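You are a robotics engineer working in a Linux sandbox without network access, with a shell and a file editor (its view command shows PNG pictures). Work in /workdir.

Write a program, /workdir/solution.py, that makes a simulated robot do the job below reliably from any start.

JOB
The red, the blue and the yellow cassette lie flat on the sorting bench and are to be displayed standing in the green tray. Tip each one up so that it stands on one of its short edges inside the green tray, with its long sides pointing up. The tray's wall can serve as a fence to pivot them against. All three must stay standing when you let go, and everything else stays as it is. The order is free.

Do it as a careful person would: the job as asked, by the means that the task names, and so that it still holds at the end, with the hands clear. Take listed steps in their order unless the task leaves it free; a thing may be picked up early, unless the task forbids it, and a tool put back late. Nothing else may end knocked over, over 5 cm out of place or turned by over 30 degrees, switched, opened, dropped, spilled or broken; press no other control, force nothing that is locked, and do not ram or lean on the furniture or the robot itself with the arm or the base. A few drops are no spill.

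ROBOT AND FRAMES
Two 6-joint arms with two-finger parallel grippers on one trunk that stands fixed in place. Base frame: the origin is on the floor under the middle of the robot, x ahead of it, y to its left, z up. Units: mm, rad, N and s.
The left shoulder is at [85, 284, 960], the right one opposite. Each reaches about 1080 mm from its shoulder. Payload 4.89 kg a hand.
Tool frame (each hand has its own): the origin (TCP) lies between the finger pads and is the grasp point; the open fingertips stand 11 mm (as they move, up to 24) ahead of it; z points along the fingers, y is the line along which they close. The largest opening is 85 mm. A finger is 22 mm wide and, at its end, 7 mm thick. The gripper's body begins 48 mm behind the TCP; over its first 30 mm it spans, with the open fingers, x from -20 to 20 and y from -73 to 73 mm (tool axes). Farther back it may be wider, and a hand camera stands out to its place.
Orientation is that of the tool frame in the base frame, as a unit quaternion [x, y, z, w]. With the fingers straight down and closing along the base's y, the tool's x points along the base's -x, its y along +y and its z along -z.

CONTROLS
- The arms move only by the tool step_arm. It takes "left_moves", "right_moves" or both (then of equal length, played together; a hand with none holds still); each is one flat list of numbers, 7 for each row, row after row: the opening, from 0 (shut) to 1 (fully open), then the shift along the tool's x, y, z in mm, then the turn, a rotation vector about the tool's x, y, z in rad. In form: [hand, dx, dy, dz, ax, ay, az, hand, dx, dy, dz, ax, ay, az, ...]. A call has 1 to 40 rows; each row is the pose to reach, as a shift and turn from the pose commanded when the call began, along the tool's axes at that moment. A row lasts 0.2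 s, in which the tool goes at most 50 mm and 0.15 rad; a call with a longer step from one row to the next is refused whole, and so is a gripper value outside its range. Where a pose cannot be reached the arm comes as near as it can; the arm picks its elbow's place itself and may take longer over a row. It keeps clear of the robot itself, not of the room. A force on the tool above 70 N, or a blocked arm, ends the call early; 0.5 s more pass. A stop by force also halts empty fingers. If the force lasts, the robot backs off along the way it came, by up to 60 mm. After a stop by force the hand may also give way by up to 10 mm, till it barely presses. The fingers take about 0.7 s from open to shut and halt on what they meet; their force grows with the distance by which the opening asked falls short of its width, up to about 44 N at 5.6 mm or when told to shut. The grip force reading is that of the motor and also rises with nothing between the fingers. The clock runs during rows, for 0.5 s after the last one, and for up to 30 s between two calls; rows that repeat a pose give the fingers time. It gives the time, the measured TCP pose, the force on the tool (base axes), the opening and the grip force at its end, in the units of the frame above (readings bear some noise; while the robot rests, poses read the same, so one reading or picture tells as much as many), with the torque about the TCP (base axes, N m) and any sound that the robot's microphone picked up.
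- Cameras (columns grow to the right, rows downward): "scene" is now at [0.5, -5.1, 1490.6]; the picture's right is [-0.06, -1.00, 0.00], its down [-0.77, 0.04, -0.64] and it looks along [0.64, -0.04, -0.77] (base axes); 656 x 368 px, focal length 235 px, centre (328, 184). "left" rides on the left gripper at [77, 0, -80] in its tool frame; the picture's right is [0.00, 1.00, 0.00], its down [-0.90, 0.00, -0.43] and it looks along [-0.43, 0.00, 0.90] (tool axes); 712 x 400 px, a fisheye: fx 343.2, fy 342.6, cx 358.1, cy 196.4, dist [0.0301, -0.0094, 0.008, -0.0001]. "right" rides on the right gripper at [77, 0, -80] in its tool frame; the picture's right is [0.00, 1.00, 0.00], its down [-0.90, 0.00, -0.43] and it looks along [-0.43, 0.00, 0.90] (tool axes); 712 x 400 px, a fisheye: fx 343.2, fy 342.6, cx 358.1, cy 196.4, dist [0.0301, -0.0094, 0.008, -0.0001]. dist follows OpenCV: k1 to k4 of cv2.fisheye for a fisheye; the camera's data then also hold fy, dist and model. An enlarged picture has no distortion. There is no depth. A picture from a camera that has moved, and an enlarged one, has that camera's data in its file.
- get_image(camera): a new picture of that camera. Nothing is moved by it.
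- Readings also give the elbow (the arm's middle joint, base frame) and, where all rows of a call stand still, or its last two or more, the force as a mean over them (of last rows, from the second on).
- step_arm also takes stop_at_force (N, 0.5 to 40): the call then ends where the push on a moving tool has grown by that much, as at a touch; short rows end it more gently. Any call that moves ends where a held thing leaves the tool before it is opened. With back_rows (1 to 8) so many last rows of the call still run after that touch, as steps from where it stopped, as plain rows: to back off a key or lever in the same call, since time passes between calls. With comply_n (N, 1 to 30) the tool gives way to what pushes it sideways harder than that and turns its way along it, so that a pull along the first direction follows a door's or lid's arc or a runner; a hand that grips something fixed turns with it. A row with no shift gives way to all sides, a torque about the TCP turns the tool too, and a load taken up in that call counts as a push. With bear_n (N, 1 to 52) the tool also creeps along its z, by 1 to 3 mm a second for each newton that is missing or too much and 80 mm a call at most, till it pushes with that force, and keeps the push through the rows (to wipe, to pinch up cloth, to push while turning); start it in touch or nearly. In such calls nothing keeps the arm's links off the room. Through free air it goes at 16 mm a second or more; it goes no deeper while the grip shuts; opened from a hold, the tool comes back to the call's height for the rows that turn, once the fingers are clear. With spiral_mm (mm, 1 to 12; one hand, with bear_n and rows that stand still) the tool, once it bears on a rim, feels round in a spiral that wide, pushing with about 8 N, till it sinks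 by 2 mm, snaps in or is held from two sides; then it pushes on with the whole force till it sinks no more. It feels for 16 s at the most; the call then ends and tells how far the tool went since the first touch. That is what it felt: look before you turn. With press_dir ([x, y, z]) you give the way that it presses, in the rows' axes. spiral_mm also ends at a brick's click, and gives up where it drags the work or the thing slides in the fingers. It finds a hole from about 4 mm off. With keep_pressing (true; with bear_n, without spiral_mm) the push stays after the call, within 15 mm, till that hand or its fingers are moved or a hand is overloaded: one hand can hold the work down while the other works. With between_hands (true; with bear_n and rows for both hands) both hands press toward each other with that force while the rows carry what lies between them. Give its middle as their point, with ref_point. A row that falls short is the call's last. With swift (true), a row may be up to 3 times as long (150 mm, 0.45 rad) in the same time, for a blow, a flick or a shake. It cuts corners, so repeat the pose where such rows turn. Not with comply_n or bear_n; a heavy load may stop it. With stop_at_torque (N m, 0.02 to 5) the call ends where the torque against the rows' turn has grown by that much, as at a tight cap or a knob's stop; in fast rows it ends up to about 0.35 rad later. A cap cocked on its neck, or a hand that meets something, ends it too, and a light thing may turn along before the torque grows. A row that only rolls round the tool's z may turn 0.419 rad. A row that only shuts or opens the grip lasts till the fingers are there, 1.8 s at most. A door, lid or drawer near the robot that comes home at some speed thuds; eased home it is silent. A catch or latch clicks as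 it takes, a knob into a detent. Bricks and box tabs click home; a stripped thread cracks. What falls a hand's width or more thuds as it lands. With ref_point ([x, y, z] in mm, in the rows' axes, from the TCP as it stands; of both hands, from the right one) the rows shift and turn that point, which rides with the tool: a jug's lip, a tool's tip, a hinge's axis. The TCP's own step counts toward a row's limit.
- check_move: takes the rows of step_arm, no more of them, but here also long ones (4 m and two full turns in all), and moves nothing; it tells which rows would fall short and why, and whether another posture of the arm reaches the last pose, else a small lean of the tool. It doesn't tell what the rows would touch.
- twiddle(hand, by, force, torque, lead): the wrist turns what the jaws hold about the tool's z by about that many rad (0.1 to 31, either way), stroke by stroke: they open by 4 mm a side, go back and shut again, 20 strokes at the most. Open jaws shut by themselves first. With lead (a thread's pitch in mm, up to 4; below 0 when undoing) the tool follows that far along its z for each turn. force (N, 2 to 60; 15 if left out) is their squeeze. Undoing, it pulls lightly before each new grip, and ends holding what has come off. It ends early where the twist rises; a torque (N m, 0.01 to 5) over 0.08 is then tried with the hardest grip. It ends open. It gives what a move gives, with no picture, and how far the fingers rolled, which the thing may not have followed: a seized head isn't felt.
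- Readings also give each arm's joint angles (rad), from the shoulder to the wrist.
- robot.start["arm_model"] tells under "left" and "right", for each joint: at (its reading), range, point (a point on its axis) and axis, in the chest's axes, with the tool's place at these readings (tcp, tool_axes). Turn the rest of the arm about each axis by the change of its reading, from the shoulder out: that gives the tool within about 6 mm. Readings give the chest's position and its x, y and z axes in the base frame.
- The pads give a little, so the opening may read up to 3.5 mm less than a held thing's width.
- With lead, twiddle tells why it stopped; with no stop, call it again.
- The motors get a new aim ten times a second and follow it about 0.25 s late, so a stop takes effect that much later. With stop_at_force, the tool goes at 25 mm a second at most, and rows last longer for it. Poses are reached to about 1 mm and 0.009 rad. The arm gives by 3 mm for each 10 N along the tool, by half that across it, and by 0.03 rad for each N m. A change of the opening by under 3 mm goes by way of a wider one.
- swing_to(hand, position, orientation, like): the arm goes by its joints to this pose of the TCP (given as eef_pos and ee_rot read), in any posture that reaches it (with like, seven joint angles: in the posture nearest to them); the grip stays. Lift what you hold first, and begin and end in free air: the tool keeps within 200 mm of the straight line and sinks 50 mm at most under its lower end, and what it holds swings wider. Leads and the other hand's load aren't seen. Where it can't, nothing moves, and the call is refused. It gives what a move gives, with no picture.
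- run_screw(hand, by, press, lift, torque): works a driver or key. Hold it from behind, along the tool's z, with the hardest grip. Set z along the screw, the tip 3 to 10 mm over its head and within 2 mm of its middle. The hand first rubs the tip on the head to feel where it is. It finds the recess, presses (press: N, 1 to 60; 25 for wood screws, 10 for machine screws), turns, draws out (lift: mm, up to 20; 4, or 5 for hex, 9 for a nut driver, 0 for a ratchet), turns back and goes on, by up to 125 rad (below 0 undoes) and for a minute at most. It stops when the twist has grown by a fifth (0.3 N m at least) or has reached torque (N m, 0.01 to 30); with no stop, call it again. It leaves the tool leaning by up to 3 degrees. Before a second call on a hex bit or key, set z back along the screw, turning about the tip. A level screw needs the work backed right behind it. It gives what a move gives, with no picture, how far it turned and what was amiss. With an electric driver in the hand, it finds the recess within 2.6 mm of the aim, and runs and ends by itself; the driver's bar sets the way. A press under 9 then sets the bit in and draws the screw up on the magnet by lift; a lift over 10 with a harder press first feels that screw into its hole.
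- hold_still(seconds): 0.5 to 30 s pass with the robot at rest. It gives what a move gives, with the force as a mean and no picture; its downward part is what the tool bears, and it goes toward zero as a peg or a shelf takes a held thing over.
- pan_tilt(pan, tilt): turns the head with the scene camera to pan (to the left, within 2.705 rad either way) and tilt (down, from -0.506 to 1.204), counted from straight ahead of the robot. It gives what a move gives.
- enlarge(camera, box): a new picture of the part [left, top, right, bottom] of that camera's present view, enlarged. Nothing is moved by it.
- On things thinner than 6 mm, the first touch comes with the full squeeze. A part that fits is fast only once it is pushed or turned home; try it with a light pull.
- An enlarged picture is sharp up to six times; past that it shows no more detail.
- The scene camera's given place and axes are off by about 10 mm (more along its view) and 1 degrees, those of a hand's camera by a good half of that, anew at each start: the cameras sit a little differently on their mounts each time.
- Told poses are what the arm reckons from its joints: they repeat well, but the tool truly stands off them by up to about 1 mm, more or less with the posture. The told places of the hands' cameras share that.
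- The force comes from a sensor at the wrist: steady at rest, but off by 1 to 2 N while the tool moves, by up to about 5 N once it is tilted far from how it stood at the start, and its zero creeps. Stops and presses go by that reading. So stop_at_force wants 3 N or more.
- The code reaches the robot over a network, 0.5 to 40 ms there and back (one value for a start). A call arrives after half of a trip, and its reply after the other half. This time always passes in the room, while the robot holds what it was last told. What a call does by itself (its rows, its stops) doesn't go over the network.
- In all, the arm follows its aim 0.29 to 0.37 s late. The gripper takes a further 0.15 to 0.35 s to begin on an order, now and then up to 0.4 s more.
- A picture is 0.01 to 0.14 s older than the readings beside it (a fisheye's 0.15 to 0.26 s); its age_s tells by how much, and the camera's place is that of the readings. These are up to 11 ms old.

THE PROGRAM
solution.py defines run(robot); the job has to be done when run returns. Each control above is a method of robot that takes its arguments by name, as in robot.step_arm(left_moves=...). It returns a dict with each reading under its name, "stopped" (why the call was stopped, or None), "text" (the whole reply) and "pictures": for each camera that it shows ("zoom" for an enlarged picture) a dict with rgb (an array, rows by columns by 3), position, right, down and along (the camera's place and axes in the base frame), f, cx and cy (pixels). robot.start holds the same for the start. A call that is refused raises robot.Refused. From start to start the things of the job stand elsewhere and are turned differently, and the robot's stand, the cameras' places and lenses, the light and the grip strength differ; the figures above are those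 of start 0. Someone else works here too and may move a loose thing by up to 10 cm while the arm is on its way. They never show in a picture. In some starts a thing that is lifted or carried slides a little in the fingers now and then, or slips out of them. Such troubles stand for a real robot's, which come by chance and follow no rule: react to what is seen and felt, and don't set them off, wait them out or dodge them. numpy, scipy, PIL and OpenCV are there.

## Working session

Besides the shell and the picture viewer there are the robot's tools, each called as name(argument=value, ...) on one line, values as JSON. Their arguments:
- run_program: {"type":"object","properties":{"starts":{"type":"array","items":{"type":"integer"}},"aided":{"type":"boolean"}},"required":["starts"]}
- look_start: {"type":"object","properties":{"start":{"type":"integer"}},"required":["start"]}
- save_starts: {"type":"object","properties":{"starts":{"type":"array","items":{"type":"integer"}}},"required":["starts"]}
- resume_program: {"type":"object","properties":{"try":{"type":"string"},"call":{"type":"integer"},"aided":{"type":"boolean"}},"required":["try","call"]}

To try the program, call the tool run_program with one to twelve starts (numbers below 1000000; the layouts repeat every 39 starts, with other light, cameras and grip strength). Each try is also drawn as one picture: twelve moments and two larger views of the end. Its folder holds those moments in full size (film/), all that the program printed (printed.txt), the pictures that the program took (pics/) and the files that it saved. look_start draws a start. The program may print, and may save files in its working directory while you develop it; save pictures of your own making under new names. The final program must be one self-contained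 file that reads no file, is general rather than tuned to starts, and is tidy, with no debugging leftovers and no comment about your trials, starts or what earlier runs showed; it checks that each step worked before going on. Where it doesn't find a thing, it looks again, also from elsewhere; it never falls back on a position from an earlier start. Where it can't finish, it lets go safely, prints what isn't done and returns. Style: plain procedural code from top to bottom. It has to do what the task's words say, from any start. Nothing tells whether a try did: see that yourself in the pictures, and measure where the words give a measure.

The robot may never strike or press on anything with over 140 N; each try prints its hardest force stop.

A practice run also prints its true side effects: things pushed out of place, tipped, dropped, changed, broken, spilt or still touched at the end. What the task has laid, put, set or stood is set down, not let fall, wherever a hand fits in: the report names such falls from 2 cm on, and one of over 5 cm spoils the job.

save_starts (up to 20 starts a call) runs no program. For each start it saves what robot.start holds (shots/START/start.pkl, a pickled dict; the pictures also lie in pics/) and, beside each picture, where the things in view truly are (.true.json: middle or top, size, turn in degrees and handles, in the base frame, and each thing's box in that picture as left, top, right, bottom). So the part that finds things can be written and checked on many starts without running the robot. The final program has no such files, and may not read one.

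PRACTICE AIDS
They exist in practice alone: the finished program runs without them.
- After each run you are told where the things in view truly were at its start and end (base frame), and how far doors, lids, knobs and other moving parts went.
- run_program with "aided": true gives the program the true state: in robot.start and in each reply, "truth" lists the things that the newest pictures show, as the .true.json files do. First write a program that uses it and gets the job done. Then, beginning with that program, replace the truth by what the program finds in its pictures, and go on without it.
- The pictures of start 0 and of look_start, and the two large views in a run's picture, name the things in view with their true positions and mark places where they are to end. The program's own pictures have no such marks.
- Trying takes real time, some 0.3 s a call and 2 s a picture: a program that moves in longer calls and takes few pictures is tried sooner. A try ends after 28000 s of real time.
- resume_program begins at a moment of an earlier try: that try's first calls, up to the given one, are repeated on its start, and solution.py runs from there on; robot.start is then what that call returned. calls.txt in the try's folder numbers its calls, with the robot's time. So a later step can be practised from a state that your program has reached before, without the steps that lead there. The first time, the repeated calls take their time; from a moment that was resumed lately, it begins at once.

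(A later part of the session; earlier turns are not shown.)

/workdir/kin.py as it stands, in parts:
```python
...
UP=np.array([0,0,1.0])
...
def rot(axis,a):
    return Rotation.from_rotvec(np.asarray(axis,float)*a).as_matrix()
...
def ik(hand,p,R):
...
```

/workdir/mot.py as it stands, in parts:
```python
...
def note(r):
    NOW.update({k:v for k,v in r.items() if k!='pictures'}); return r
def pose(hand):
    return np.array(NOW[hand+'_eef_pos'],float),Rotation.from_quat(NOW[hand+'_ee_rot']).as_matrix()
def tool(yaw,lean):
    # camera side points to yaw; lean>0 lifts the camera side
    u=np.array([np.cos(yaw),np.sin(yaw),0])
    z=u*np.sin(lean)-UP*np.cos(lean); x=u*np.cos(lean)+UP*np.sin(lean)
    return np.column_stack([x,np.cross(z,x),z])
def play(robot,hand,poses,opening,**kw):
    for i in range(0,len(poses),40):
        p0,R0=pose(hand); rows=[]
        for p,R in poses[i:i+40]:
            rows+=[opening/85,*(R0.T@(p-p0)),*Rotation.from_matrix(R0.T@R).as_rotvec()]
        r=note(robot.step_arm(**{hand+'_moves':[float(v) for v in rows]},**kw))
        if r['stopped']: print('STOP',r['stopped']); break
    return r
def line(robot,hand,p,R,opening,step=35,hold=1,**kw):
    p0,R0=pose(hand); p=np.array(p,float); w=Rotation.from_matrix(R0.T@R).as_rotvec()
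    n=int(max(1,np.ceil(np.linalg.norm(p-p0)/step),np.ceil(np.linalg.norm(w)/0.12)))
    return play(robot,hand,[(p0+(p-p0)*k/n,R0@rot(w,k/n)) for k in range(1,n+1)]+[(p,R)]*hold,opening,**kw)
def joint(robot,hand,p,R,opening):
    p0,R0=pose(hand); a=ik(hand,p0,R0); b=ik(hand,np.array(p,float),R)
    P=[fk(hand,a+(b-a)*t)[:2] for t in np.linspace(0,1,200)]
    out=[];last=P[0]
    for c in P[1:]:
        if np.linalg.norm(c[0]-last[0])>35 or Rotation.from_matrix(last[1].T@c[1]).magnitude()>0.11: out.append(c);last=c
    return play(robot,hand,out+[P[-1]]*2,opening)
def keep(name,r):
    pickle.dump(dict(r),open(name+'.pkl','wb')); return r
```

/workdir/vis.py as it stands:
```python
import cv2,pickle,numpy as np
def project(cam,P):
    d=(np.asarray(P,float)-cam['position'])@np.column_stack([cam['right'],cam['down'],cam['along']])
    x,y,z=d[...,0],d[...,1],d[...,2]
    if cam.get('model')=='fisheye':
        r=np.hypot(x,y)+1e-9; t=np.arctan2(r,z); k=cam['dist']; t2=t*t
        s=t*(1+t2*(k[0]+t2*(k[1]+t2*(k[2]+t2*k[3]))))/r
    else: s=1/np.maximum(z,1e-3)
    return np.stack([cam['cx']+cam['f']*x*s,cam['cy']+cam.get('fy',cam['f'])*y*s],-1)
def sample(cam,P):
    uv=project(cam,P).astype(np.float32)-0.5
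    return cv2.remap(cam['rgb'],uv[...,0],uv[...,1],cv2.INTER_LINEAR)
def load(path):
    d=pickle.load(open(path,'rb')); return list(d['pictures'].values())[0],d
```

View /workdir/v/a.png

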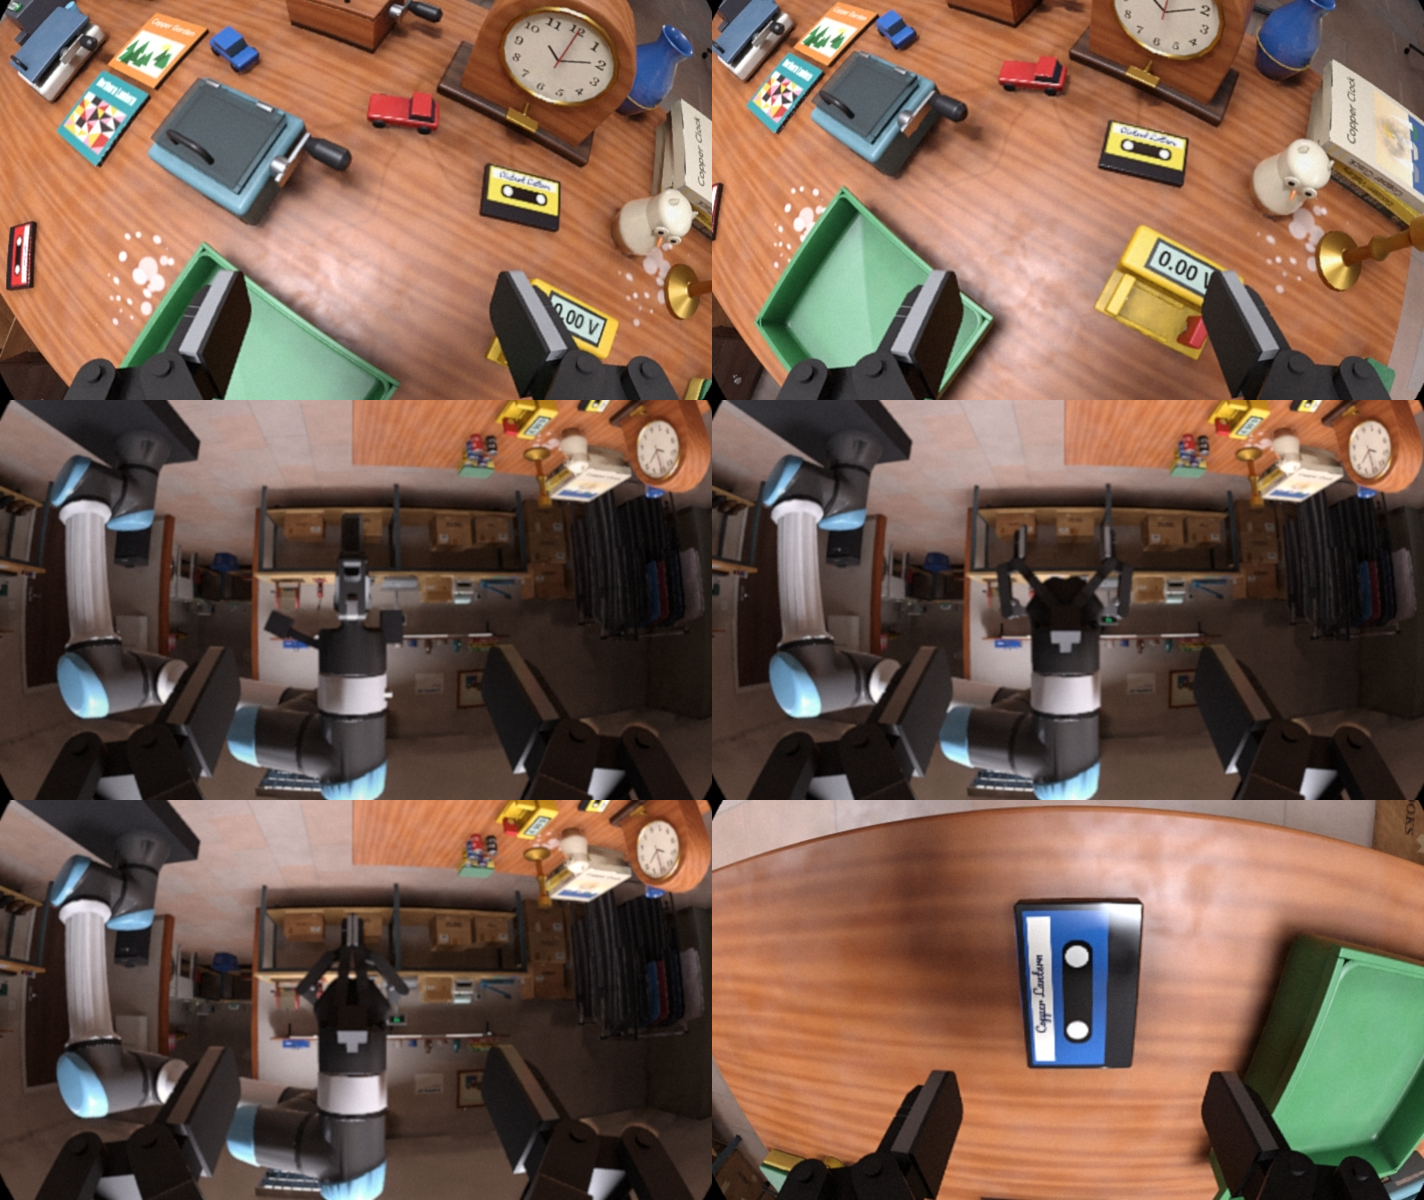

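View /workdir/v/b.png

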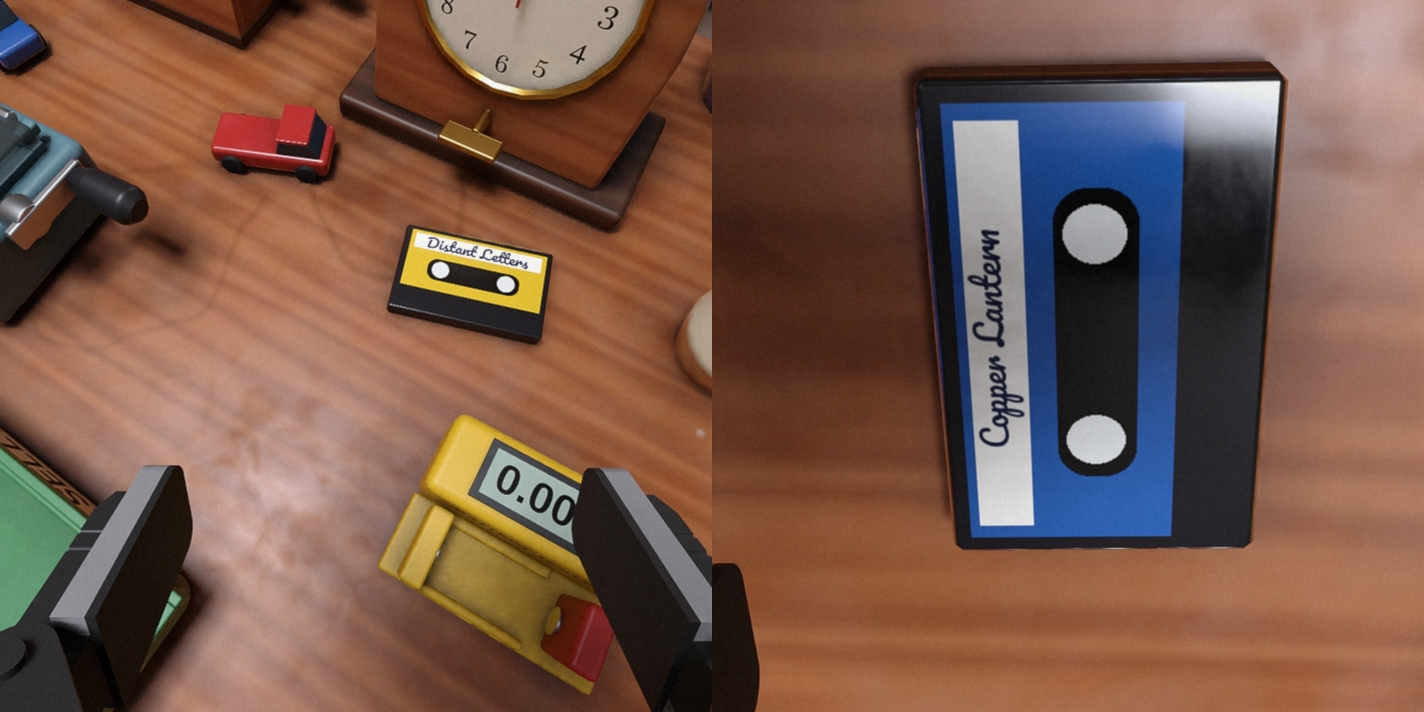

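```bash
cd /workdir && python3 - <<'E'
from vis import *
from kin import *
cam,d=load('runs/004_start20/bluez.pkl')
print(d.keys())
a=np.radians(-179);u=np.array([np.cos(a),np.sin(a),0]);v=np.cross(UP,u)
X,Y=np.meshgrid(np.arange(-60,60,.125),np.arange(45,-45,-.125))
im=sample(cam,np.array([697,-260,812])+X[...,None]*u+Y[...,None]*v)[:,:,::-1].copy()
for x in range(-60,60,10): cv2.line(im,((x+60)*8,0),((x+60)*8,15),(0,255,0)); cv2.putText(im,str(x),((x+60)*8,30),0,.4,(0,255,0))
for y in range(-40,45,10): cv2.line(im,(0,(45-y)*8),(15,(45-y)*8),(0,255,0)); cv2.putText(im,str(y),(18,(45-y)*8),0,.4,(0,255,0))
outs=[]
for n in ('g0','g1'):
    cam,d=load(f'runs/004_start20/{n}.pkl')
    p=np.array([600,-100,1150])
    X,Z=np.meshgrid(np.arange(-120,120,.5),np.arange(60,-300,-.5))
    o=sample(cam,p+X[...,None]*np.array([1,0,0])-Z[...,None]*UP)[:,:,::-1].copy()
    o=np.clip((o/255.)**.55*255,0,255).astype(np.uint8)
    for x in range(-100,120,20): cv2.line(o,((x+120)*2,0),((x+120)*2,719),(0,120,0)); cv2.putText(o,str(x),((x+120)*2,15),0,.35,(0,255,0))
    for z in range(-280,60,20): cv2.line(o,(0,(60-z)*2),(479,(60-z)*2),(0,120,0)); cv2.putText(o,str(z),(0,(60-z)*2),0,.35,(0,255,0))
    outs.append(o)
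cv2.imwrite('v/c1.png',np.hstack([im]+outs))
E
```

```text
dict_keys(['stopped', 'text', '2.77 times; it has an f, cx and cy of its own', 'truth', 'pictures'])
```

View /workdir/v/c1.png

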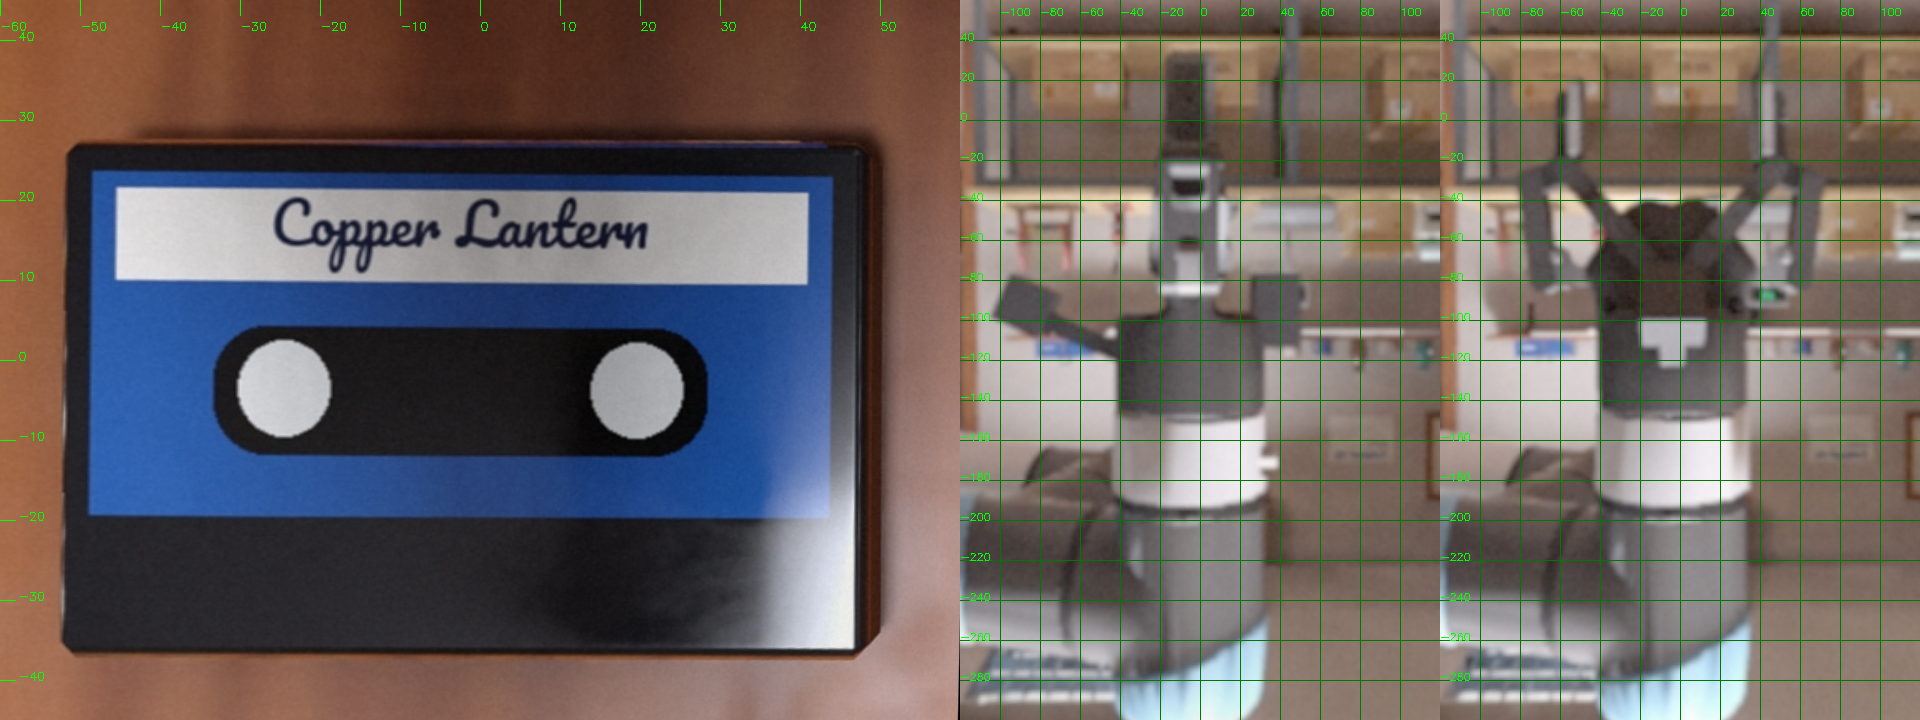

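```bash
cd /workdir && cat > e2.py <<'E'
def tip(w): return 11+np.sqrt(57.5**2-(37-(85-w)/2)**2)-44
def truth(robot,cam):
    r=robot.get_image(camera=cam)
    for t in r['truth']:
        if t['name']=='cassette': print('   ',t['centre'],t['yaw'],t['tilt'],t['foot_top_z'])
    return r
def run(robot):
    np.set_printoptions(precision=2,suppress=True)
    note(robot.start)
    a=np.radians(45)
    # red with the left hand
    c=np.array([683,364,806.]); yaw=np.radians(40)
    u=np.array([np.cos(yaw),np.sin(yaw),0]); R=tool(yaw,a)
    corner=c-25*u; corner[2]=801.5
    p=corner+11*R[:,0]-tip(64)*R[:,2]
    h='left'
    joint(robot,h,p+[0,0,150],R,85)
    line(robot,h,p+[0,0,40],R,85)
    keep('pre',truth(robot,h))
    r=line(robot,h,p-[0,0,12],R,85,stop_at_force=4,hold=0); print(r['text'][:400]); print('planned',p)
    r=line(robot,h,p,R,85)
    r=play(robot,h,[pose(h)],0); print(r['text'][:300])
    keep('shut',truth(robot,h))
    p1,R1=pose(h)
    C=np.column_stack([-u,np.cross(UP,-u),UP]); rel=R1.T@C; off=R1.T@(c-p1)
    line(robot,h,p+[0,0,130],R,0)
    keep('up',truth(robot,h))
    n=np.array([-1,0,0.]); C2=np.column_stack([UP,np.cross(n,UP),n]); R2=C2@rel.T; p2=np.array([810,-34,854.])-R2@off
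    r=joint(robot,h,p2+[-50,250,100],R2,0); print(r['text'][:300])
    keep('turned',truth(robot,h))
    keep('turnedz',robot.enlarge(camera=h,box=[208,0,508,300]))
    keep('back',truth(robot,'right'))
    line(robot,h,p2+[0,0,80],R2,0)
    line(robot,h,p2+[0,0,10],R2,0)
    keep('over',truth(robot,h))
    r=line(robot,h,p2-[0,0,8],R2,0,step=2,stop_at_force=3,hold=0); print(r['text'][:400]);print('planned',p2)
    keep('down',truth(robot,h))
    r=play(robot,h,[pose(h)],85); print(r['text'][:300])
    keep('open',truth(robot,h))
    p3,R3=pose(h)
    line(robot,h,p3-80*R3[:,2],R3,85)
    keep('away',truth(robot,h))
    joint(robot,h,[560,350,1150],tool(np.pi,0),85)
    # drag yellow
    h='right'
    c=np.array([1097,-201,812.]); yaw=np.radians(15); a=np.radians(45)
    u=np.array([np.cos(yaw),np.sin(yaw),0]); R=tool(yaw,a)
    corner=c-15*u; w=45
    p=corner+11*R[:,0]-tip(w)*R[:,2]
    print(ik(h,p,R))
    joint(robot,h,p+[-150,0,150],R,w)
    line(robot,h,p+[0,0,20],R,w)
    keep('d0',truth(robot,h))
    r=line(robot,h,p-[0,0,8],R,w,step=2,stop_at_force=5,hold=0); print(r['stopped'],pose(h)[0],p,r['right_contact_force'])
    r=robot.hold_still(seconds=0.5); note(r); print(r['right_contact_force'])
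    p1,R1=pose(h)
    r=line(robot,h,p1+[-60,20,0],R1,w,step=6); print(r['right_contact_force'],pose(h)[0])
    keep('d1',truth(robot,h))
    p1,R1=pose(h); k=p1+tip(w)*R1[:,2]-11*R1[:,0]
    r=play(robot,h,[(k+rot(UP,t)@(p1-k),rot(UP,t)@R1) for t in np.linspace(0,0.5,11)[1:]],w); print(r['right_contact_force'],pose(h)[0])
    keep('d2',truth(robot,h))
    p1,R1=pose(h)
    line(robot,h,p1+[-30,0,60],R1,w)
    keep('d3',truth(robot,h))
E
cat kin.py mot.py e2.py > solution.py
```

```text
(no output)
```

run_program(starts=[20], aided=true)

```text
start 20: the program ran to its end; ended at 52 s after 34 calls; force stops 0; side effects: none; picture: runs/005_start20/film.png
truly, at the start (base frame, mm): cassette middle [683.0, 364.0, 806.0], turned -140.0 degrees; sell tray top [767.0, -34.0, 804.0], turned 85.0 degrees; cassette middle [697.0, -260.0, 806.0], turned -179.0 degrees; cassette middle [1097.0, -201.0, 806.0], turned -75.0 degrees; tray middle [767.0, -34.0, 825.0], turned 85.0 degrees; battery tester contact slider middle [937.0, -325.0, 837.0], slid to 0.0 (shut 0.0, open 13.0); battery middle [900.0, -440.0, 825.0], turned -33.0 degrees; battery middle [900.0, -476.0, 825.0], turned -56.0 degrees; battery middle [900.0, -512.0, 825.0], turned -47.0 degrees; battery middle [940.0, -440.0, 825.0], turned -71.0 degrees
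truly, at the end (base frame, mm): cassette middle [810.0, -33.0, 854.0], turned 1.0 degrees; sell tray top [767.0, -34.0, 804.0], turned 85.0 degrees; cassette middle [697.0, -260.0, 806.0], turned -179.0 degrees; cassette middle [1078.0, -195.0, 806.0], turned -75.0 degrees; battery tester middle [958.0, -294.0, 825.0], turned -90.0 degrees; battery tester contact slider middle [935.0, -329.0, 837.0], slid to 0.0 (shut 0.0, open 13.0); mantel clock winding key middle [1168.0, -160.0, 848.0], turned to 0.0 degrees (shut 0.0, open 360.0); cassette rewinder crank middle [1003.0, 15.0, 862.0], turned to 0.0 degrees (shut 0.0, open 360.0); mantel clock second hand middle [1186.0, -160.0, 949.0], turned to 0.0 degrees (shut 0.0, open 360.0); toy truck middle [1125.0, -30.0, 817.0], turned -70.0 degrees; china owl middle [1130.0, -360.0, 854.0], turned -90.0 degrees; mantel clock middle [1230.0, -160.0, 902.0], turned -90.0 degrees; battery middle [940.0, -440.0, 825.0], turned -71.0 degrees; battery middle [900.0, -440.0, 825.0], turned -33.0 degrees; tray middle [767.0, -34.0, 825.0], turned 85.0 degrees; battery middle [940.0, -476.0, 825.0], turned -59.0 degrees
truly, parts that move: battery tester contact slider slides from 0 (shut) to 13 (open) mm: 0 at the start, 0 to 0 on the way, 0 at the end; hinged disc case lid turns from 0 (shut) to 120 (open) degrees: -0 at the start, -0 to -0 on the way, -0 at the end; disc cleaner crank turns from 0 (shut) to 360 (open) degrees: 0 at the start, 0 to 0 on the way, 0 at the end; cassette rewinder lid turns from 0 (shut) to 100 (open) degrees: -0 at the start, -0 to -0 on the way, -0 at the end; disc cleaner lid turns from 0 (shut) to 100 (open) degrees: -0 at the start, -0 to -0 on the way, -0 at the end; hinged disc case lid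 turns from 0 (shut) to 120 (open) degrees: -0 at the start, -0 to -0 on the way, -0 at the end; cassette rewinder crank turns from 0 (shut) to 360 (open) degrees: 0 at the start, 0 to 0 on the way, 0 at the end; mantel clock winding key turns from 0 (shut) to 360 (open) degrees: 0 at the start, 0 to 0 on the way, 0 at the end
75.0 0 [800.0, 812.0]
STOP stopped in row 9 (left hand): the force on the tool changed by as much as was asked; the commanded pose now lies on the row's line, as far along as the tool got
time: 26.1
left_eef_pos: [794.0, -33.5, 884.6]
left_ee_rot: [-0.003, 0.925, 0.001, 0.379]
left_contact_force: [0.5, 1.2, -0.2]
left_torque: [-0.06, -0.11, -0.09]
left_opening: 64.0
left_gripper_force: 43.2
left_joint angles: [0.492, 0.876, 0.0, 1.356, 2.944, 1.911, 0.37]
left_elbow: [343.9, 260.2, 1231.9]
right_eef_pos: [610.5, -308.9, 1094.9]
right_ee_rot: [0.0, 1.0, 0.0, 0.0]
right_contact_force
planned [793.6  -33.35 884.18]
    [810.0, -33.0, 854.0] 70.0 90 [804.0, 904.0]
    [697.0, -260.0, 806.0] -179.0 0 [800.0, 812.0]
    [1097.0, -201.0, 806.0] -75.0 0 [800.0, 812.0]
time: 27.6
left_eef_pos: [794.0, -33.4, 884.6]
left_ee_rot: [-0.003, 0.925, 0.001, 0.379]
left_contact_force: [0.8, 0.7, -1.2]
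left_mean force: [0.62, 0.91, -1.25]
left_torque: [-0.06, -0.05, -0.05]
left_opening: 85.2
left_gripper_force: 0.0
left_joint angles: [0.492, 0.876, 0.0, 1.356, 2.944, 1.911
    [810.0, -33.0, 854.0] 1.0 90 [804.0, 904.0]
    [697.0, -260.0, 806.0] -179.0 0 [800.0, 812.0]
    [1097.0, -201.0, 806.0] -75.0 0 [800.0, 812.0]
    [810.0, -33.0, 854.0] 1.0 90 [804.0, 904.0]
    [697.0, -260.0, 806.0] -179.0 0 [800.0, 812.0]
    [1097.0, -201.0, 806.0] -75.0 0 [800.0, 812.0]
[0.04 1.33 0.56 2.67 1.42 2.98]
    [810.0, -33.0, 854.0] 1.0 90 [804.0, 904.0]
    [697.0, -260.0, 806.0] -179.0 0 [800.0, 812.0]
    [1097.0, -201.0, 806.0] -75.0 0 [800.0, 812.0]
STOP stopped in row 15 (right hand): the force on the tool changed by as much as was asked; the commanded pose now lies on the row's line, as far along as the tool got
stopped in row 15 (right hand): the force on the tool changed by as much as was asked; the commanded pose now lies on the row's line, as far along as the tool got [1075.1 -206.6  834.2] [1075.05 -206.88  835.28] [-1.5, 2.0, -0.8]
[-1.6, 1.2, -0.4]
[2.9, 0.8, 2.1] [1015.5 -186.2  835.4]
    [810.0, -33.0, 854.0] 1.0 90 [804.0, 904.0]
    [697.0, -260.0, 806.0] -179.0 0 [800.0, 812.0]
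    [1078.0, -195.0, 806.0] -75.0 0 [800.0, 812.0]
[-1.1, 1.0, -2.3] [1016.5 -190.2  834.4]
    [810.0, -33.0, 854.0] 1.0 90 [804.0, 904.0]
    [697.0, -260.0, 806.0] -179.0 0 [800.0, 812.0]
    [1078.0, -195.0, 806.0] -75.0 0 [800.0, 812.0]
    [810.0, -33.0, 854.0] 1.0 90 [804.0, 904.0]
    [697.0, -260.0, 806.0] -179.0 0 [800.0, 812.0]
    [1078.0, -195.0, 806.0] -75.0 0 [800.0, 812.0]
```

```bash
cd /workdir && head -60 runs/005_start20/printed.txt | cut -c1-120 | grep -v "697.0\|1097.0" | head -48; cat > sh.py <<'E'
import sys,cv2,numpy as np
from vis import load
run,out,cols=sys.argv[1],sys.argv[2],int(sys.argv[3])
ims=[]
for n in sys.argv[4:]:
    im=cv2.imread(f'{run}/{n}') if n.endswith('.png') else load(f'{run}/{n}.pkl')[0]['rgb'][:,:,::-1].copy()
    s=min(560/im.shape[1],315/im.shape[0]); im=cv2.resize(im,None,fx=s,fy=s,interpolation=cv2.INTER_AREA)
    im=cv2.copyMakeBorder(im,0,315-im.shape[0],0,560-im.shape[1],0)
    cv2.putText(im,n,(5,20),0,.6,(0,255,255),2); ims.append(im)
while len(ims)%cols: ims.append(ims[0]*0)
cv2.imwrite(out,np.vstack([np.hstack(ims[i:i+cols]) for i in range(0,len(ims),cols)]))
E
python3 sh.py runs/005_start20 v/c2.png 3 pre shut turned back down away d0 d1 d3
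```

```text
    [683.0, 364.0, 806.0] -140.0 0 [800.0, 812.0]
STOP stopped in row 2 (left hand): the force on the tool changed by as much as was asked; the commanded pose now lies on
time: 9.9
left_eef_pos: [659.8, 345.4, 815.8]
left_ee_rot: [0.869, 0.313, 0.359, -0.129]
left_contact_force: [1.6, -0.2, 0.4]
left_torque: [0.07, 0.06, 0.1]
left_opening: 85.2
left_gripper_force: 0.1
left_joint angles: [0.105, 0.661, 0.0, 2.11, 3.381, 2.1, -2.515]
left_elbow: [318.9, 386.1, 1295.1]
right_eef_pos: [610.6, -308.8, 1094.8]
right_ee_rot: [0.0, 1.0, 0.0, -0.001]
right_contact_force: [-
planned [660.04 344.74 822.03]
time: 12.8
left_eef_pos: [660.3, 344.1, 822.4]
left_ee_rot: [0.866, 0.317, 0.363, -0.13]
left_contact_force: [1.2, 0.3, -0.7]
left_mean force: [1.28, 0.38, -0.7]
left_torque: [0.05, 0.04, 0.07]
left_opening: 64.0
left_gripper_force: 42.8
left_joint angles: [0.11, 0.649, 0.0, 2.108, 3.37, 2.11, -2.50
    [683.0, 364.0, 806.0] -140.0 0 [800.0, 812.0]
    [683.0, 364.0, 936.0] -140.0 1 [929.0, 942.0]
time: 20.2
left_eef_pos: [743.5, 216.6, 984.2]
left_ee_rot: [-0.002, 0.925, -0.001, 0.381]
left_contact_force: [0.9, 1.1, -2.0]
left_torque: [-0.1, -0.07, -0.09]
left_opening: 64.0
left_gripper_force: 43.7
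left_joint angles: [0.133, 0.419, 0.0, 1.885, 3.081, 1.665, 0.099]
left_elbow: [230.0, 390.0, 
    [760.0, 217.0, 954.0] 118.0 90 [904.0, 1004.0]
    [760.0, 217.0, 954.0] 121.0 90 [904.0, 1004.0]
    [810.0, -32.0, 864.0] 66.0 90 [814.0, 914.0]
STOP stopped in row 9 (left hand): the force on the tool changed by as much as was asked; the commanded pose now lies on
time: 26.1
left_eef_pos: [794.0, -33.5, 884.6]
left_ee_rot: [-0.003, 0.925, 0.001, 0.379]
left_contact_force: [0.5, 1.2, -0.2]
left_torque: [-0.06, -0.11, -0.09]
left_opening: 64.0
left_gripper_force: 43.2
left_joint angles: [0.492, 0.876, 0.0, 1.356, 2.944, 1.911, 0.37]
left_elbow: [343.9, 260.2, 1231.9]
```

View /workdir/v/c2.png

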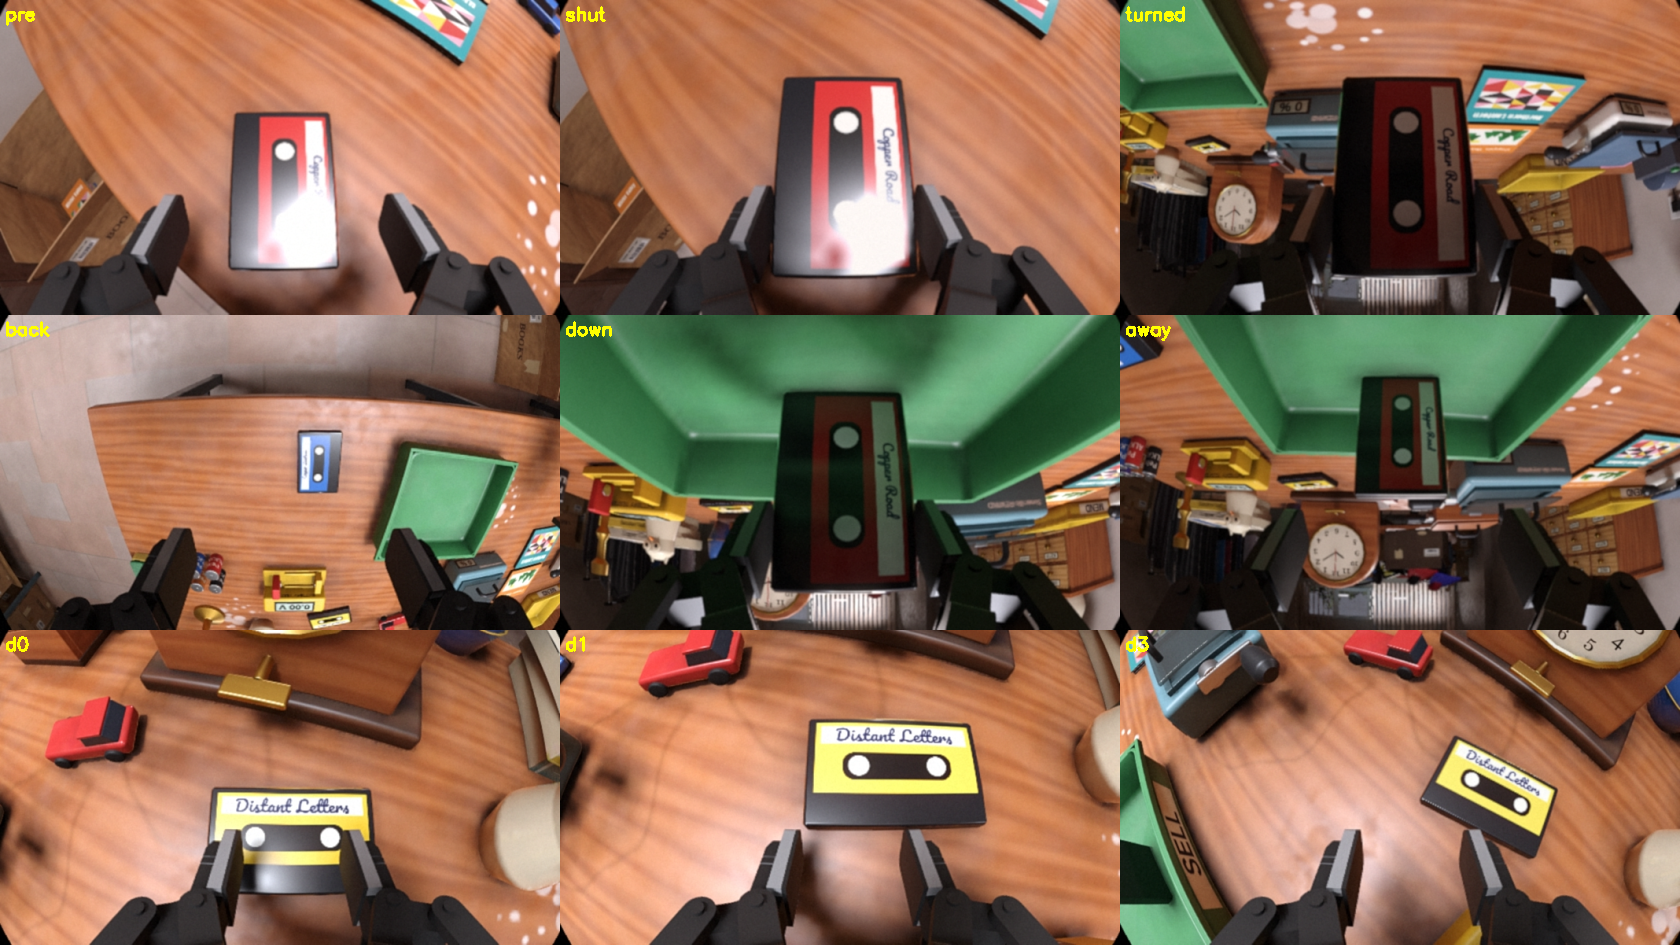

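```bash
cd /workdir && cat > st1.py <<'E'
from vis import *
import time
UP=np.array([0,0,1.])
def pair(a,b,F=260,N=330):
    base=b['position']-a['position']; L=np.linalg.norm(base); ex=base/L
    ez=-UP+ex*ex[2]; ez/=np.linalg.norm(ez); ey=np.cross(ez,ex)
    u,v=np.meshgrid(np.arange(-N,N)/F,np.arange(-N,N)/F)
    rays=u[...,None]*ex+v[...,None]*ey+ez
    A=sample(a,a['position']+rays); B=sample(b,b['position']+rays)
    H=a['position'][2]-800
    d0=int(F*L/H)-6
    sg=cv2.StereoSGBM_create(d0,64,5,P1=8*75,P2=32*75*2,disp12MaxDiff=1,uniquenessRatio=10,speckleWindowSize=60,speckleRange=1,mode=cv2.STEREO_SGBM_MODE_HH)
    d=sg.compute(A,B)/16.
    ok=(d>=d0)&(A.max(-1)>0)
    P=a['position']+rays*(F*L/np.maximum(d,1))[...,None]
    return A,P,ok
if __name__=='__main__':
    c=[load(f'runs/004_start20/m{i}.pkl')[0] for i in range(6)]
    outs=[]
    for i,j in ((1,2),(2,4),(1,4)):
        t=time.time();A,P,ok=pair(c[i],c[j]);print(time.time()-t)
        h=cv2.applyColorMap(np.clip((P[...,2]-790)*1.6,0,255).astype(np.uint8),cv2.COLORMAP_TURBO); h[~ok]=0
        outs.append(np.vstack([A[:,:,::-1],h]))
    cv2.imwrite('v/c3.png',cv2.resize(np.hstack(outs),None,fx=.75,fy=.75,interpolation=cv2.INTER_AREA))
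E
python3 st1.py
```

```text
0.4220454692840576
0.34404802322387695
0.3143041133880615
```

View /workdir/v/c3.png

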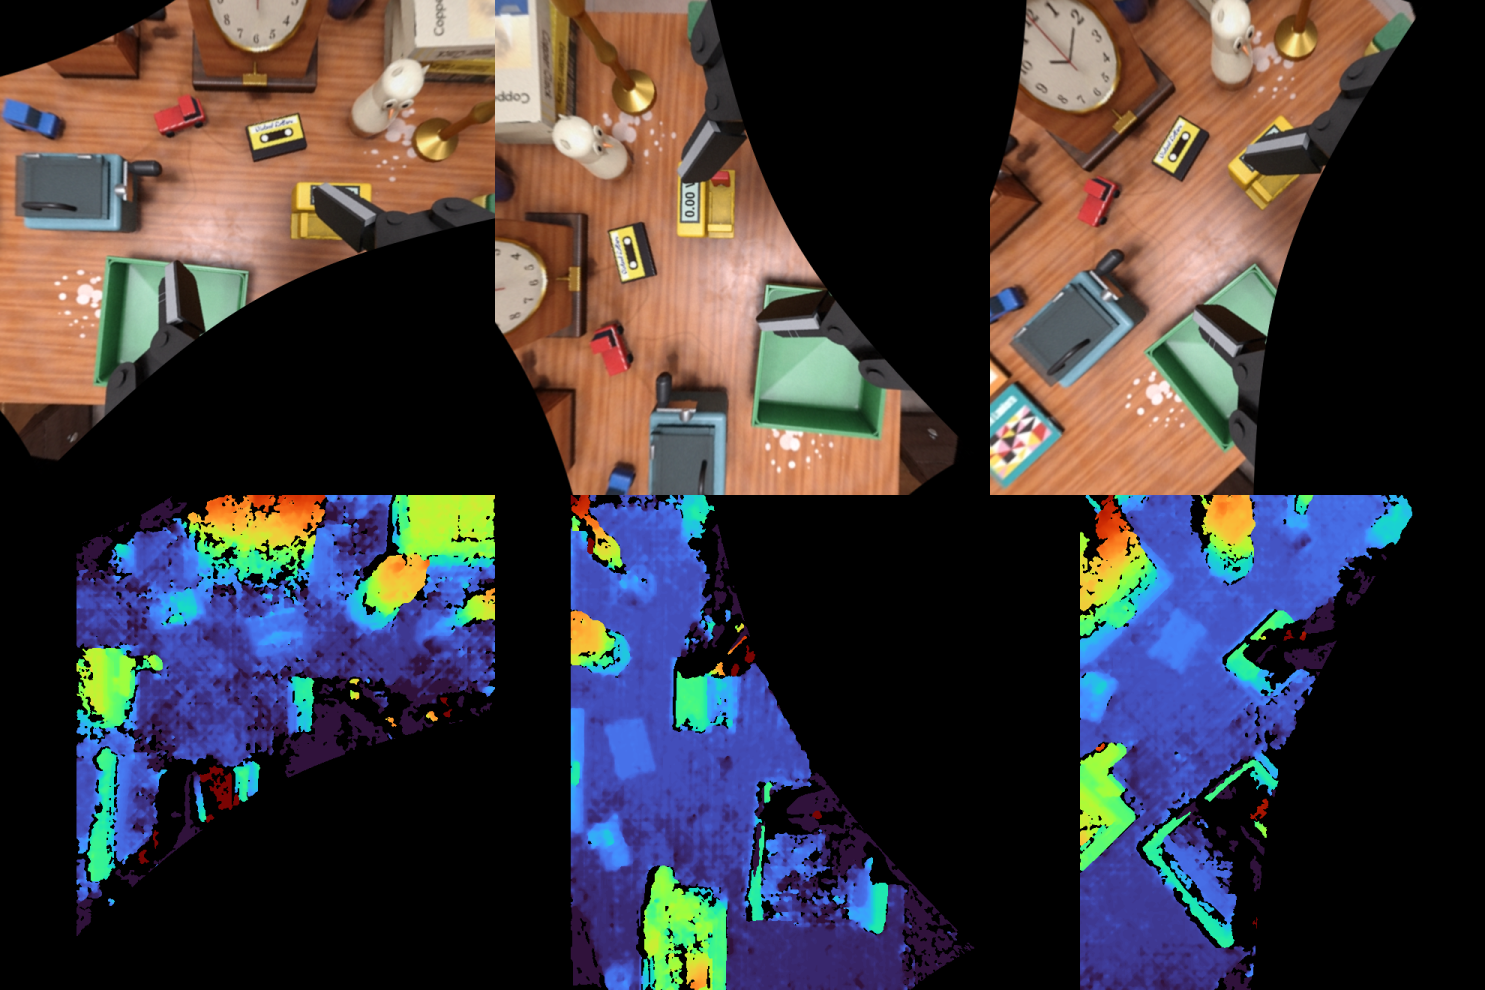

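```bash
cd /workdir && cat > e3.py <<'E'
def tip(w): return 11+np.sqrt(57.5**2-(37-(85-w)/2)**2)-44
def truth(robot,cam):
    r=robot.get_image(camera=cam)
    for t in r['truth']:
        if t['name']=='cassette' and t['centre'][0]>950: print('   ',t['centre'],t['yaw'],t['tilt'],t['foot_top_z'])
    return r
def run(robot):
    np.set_printoptions(precision=2,suppress=True)
    note(robot.start)
    a=np.radians(40)
    c=np.array([683,364,806.]); yaw=np.radians(40)
    u=np.array([np.cos(yaw),np.sin(yaw),0]); R=tool(yaw,a)
    corner=c-25*u; corner[2]=801.5
    p=corner+11*R[:,0]-tip(64)*R[:,2]
    h='left'
    joint(robot,h,p+[0,0,150],R,85)
    line(robot,h,p,R,85)
    r=play(robot,h,[pose(h)],0)
    p1,R1=pose(h)
    C=np.column_stack([-u,np.cross(UP,-u),UP]); rel=R1.T@C; off=R1.T@(c-p1)
    line(robot,h,p+[0,0,130],R,0)
    n=np.array([0,1,0.]); C2=np.column_stack([UP,np.cross(n,UP),n]); R2=C2@rel.T; p2=np.array([650,100,1000.])-R2@off
    joint(robot,h,p2,R2,0)
    joint(robot,'right',[600,-120,1060],tool(-np.pi/2,np.radians(-45)),85)
    keep('back',robot.get_image(camera='right'))
    joint(robot,h,p+[0,0,130],R,0)
    line(robot,h,p,R,0)
    r=play(robot,h,[pose(h)],85)
    line(robot,h,p+[0,0,130],R,85)
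    joint(robot,h,[560,350,1150],tool(np.pi,0),85)
    h='right'
    c=np.array([1097,-201,812.]); yaw=np.radians(-10); a=np.radians(45)
    u=np.array([np.cos(yaw),np.sin(yaw),0]); R=tool(yaw,a)
    corner=c-12*u; w=35
    p=corner+11*R[:,0]-tip(w)*R[:,2]
    print(ik(h,p,R))
    joint(robot,h,p+[-150,0,200],R,w)
    line(robot,h,p+[0,0,20],R,w)
    r=line(robot,h,p-[0,0,8],R,w,step=2,stop_at_force=4,hold=0); print(pose(h)[0],p,r['right_contact_force'])
    for k in range(3):
        p0,R0=pose(h); d=R0.T@np.array([0,0,-1.2])
        r=note(robot.step_arm(right_moves=[w/85,*d,0,0,0]*3)); print(pose(h)[0],r['right_contact_force'],r['right_opening'])
    def rel_move(dp,ang,n):
        p1,R1=pose(h); k=p1+tip(w)*R1[:,2]-11*R1[:,0]
        r=play(robot,h,[(k+np.array(dp)*t+rot(UP,ang*t)@(p1-k),rot(UP,ang*t)@R1) for t in np.linspace(0,1,n+1)[1:]],w); print(r['right_contact_force'],pose(h)[0],r['right_opening'])
        truth(robot,h)
    rel_move([-30,30,0],0,8)
    rel_move([0,0,0],-0.5,10)
    rel_move([-40,20,0],0,8)
    p1,R1=pose(h)
    line(robot,h,p1+[-30,0,60],R1,w)
    keep('d3',truth(robot,h))
E
cat kin.py mot.py e3.py > solution.py
```

```text
(no output)
```

run_program(starts=[20], aided=true)

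```text
start 20: the program ran to its end; ended at 55 s after 26 calls; force stops 0; side effects: none; picture: runs/006_start20/film.png
truly, at the start (base frame, mm): cassette middle [683.0, 364.0, 806.0], turned -140.0 degrees; sell tray top [767.0, -34.0, 804.0], turned 85.0 degrees; cassette middle [697.0, -260.0, 806.0], turned -179.0 degrees; cassette middle [1097.0, -201.0, 806.0], turned -75.0 degrees; tray middle [767.0, -34.0, 825.0], turned 85.0 degrees; battery tester contact slider middle [937.0, -325.0, 837.0], slid to 0.0 (shut 0.0, open 13.0); battery middle [900.0, -440.0, 825.0], turned -33.0 degrees; battery middle [900.0, -476.0, 825.0], turned -56.0 degrees; battery middle [900.0, -512.0, 825.0], turned -47.0 degrees; battery middle [940.0, -440.0, 825.0], turned -71.0 degrees
truly, at the end (base frame, mm): cassette middle [683.0, 365.0, 806.0], turned -140.0 degrees; sell tray top [767.0, -34.0, 804.0], turned 85.0 degrees; cassette middle [697.0, -260.0, 806.0], turned -179.0 degrees; cassette middle [1023.0, -153.0, 806.0], turned -79.0 degrees; battery tester middle [960.0, -290.0, 825.0], turned -90.0 degrees; cassette rewinder crank middle [1003.0, 15.0, 862.0], turned to 0.0 degrees (shut 0.0, open 360.0); battery tester contact slider middle [937.0, -325.0, 837.0], slid to 0.0 (shut 0.0, open 13.0); mantel clock winding key middle [1168.0, -160.0, 848.0], turned to 0.0 degrees (shut 0.0, open 360.0); toy truck middle [1125.0, -30.0, 817.0], turned -70.0 degrees; mantel clock second hand middle [1186.0, -160.0, 949.0], turned to 0.0 degrees (shut 0.0, open 360.0); tray middle [767.0, -34.0, 825.0], turned 85.0 degrees; mantel clock middle [1230.0, -160.0, 902.0], turned -90.0 degrees; cassette rewinder lid middle [977.0, 120.0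, 879.0], turned to -0.0 degrees (shut 0.0, open 100.0); china owl middle [1130.0, -360.0, 854.0], turned -90.0 degrees; cassette rewinder middle [980.0, 120.0, 837.0], turned -90.0 degrees; battery middle [940.0, -440.0, 825.0], turned -71.0 degrees
truly, parts that move: battery tester contact slider slides from 0 (shut) to 13 (open) mm: 0 at the start, 0 to 0 on the way, 0 at the end; hinged disc case lid turns from 0 (shut) to 120 (open) degrees: -0 at the start, -0 to -0 on the way, -0 at the end; disc cleaner crank turns from 0 (shut) to 360 (open) degrees: 0 at the start, 0 to 0 on the way, 0 at the end; cassette rewinder lid turns from 0 (shut) to 100 (open) degrees: -0 at the start, -0 to -0 on the way, -0 at the end; disc cleaner lid turns from 0 (shut) to 100 (open) degrees: -0 at the start, -0 to -0 on the way, -0 at the end; hinged disc case lid turns from 0 (shut) to 120 (open) degrees: -0 at the start, -0 to -0 on the way, -0 at the end; cassette rewinder crank turns from 0 (shut) to 360 (open) degrees: 0 at the start, 0 to 0 on the way, 0 at the end; hinged disc case lid turns from 0 (shut) to 120 (open) degrees: -0 at the start, -0 to -0 on the way, -0 at the end
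[ 0.14  1.42  0.38  2.55  1.79 -2.92]
STOP stopped in row 15 (right hand): the force on the tool changed by as much as was asked; the commanded pose now lies on the row's line, as far along as the tool got
[1076.6 -197.3  835.1] [1076.66 -197.41  836.21] [-1.4, 1.5, -0.1]
[1076.6 -197.3  835.1] [-0.7, 1.5, 1.8] 35.2
[1076.6 -197.2  835. ] [-1.4, 1.1, 4.7] 35.2
[1076.5 -197.2  835. ] [-1.2, 0.7, 5.9] 35.2
[0.4, -0.4, 5.7] [1047.5 -168.1  835.1] 35.2
    [1068.0, -172.0, 806.0] -75.0 0 [800.0, 812.0]
[1.5, 0.5, 4.9] [1046.4 -164.4  835.1] 35.2
    [1067.0, -172.0, 806.0] -79.0 0 [800.0, 812.0]
[0.6, -0.9, 4.3] [1005.7 -145.1  835.2] 35.2
    [1026.0, -153.0, 806.0] -79.0 0 [800.0, 812.0]
    [1023.0, -153.0, 806.0] -79.0 0 [800.0, 812.0]
```

```bash
cd /workdir && python3 sh.py runs/006_start20 v/c2.png 2 back d3
```

```text
(no output)
```

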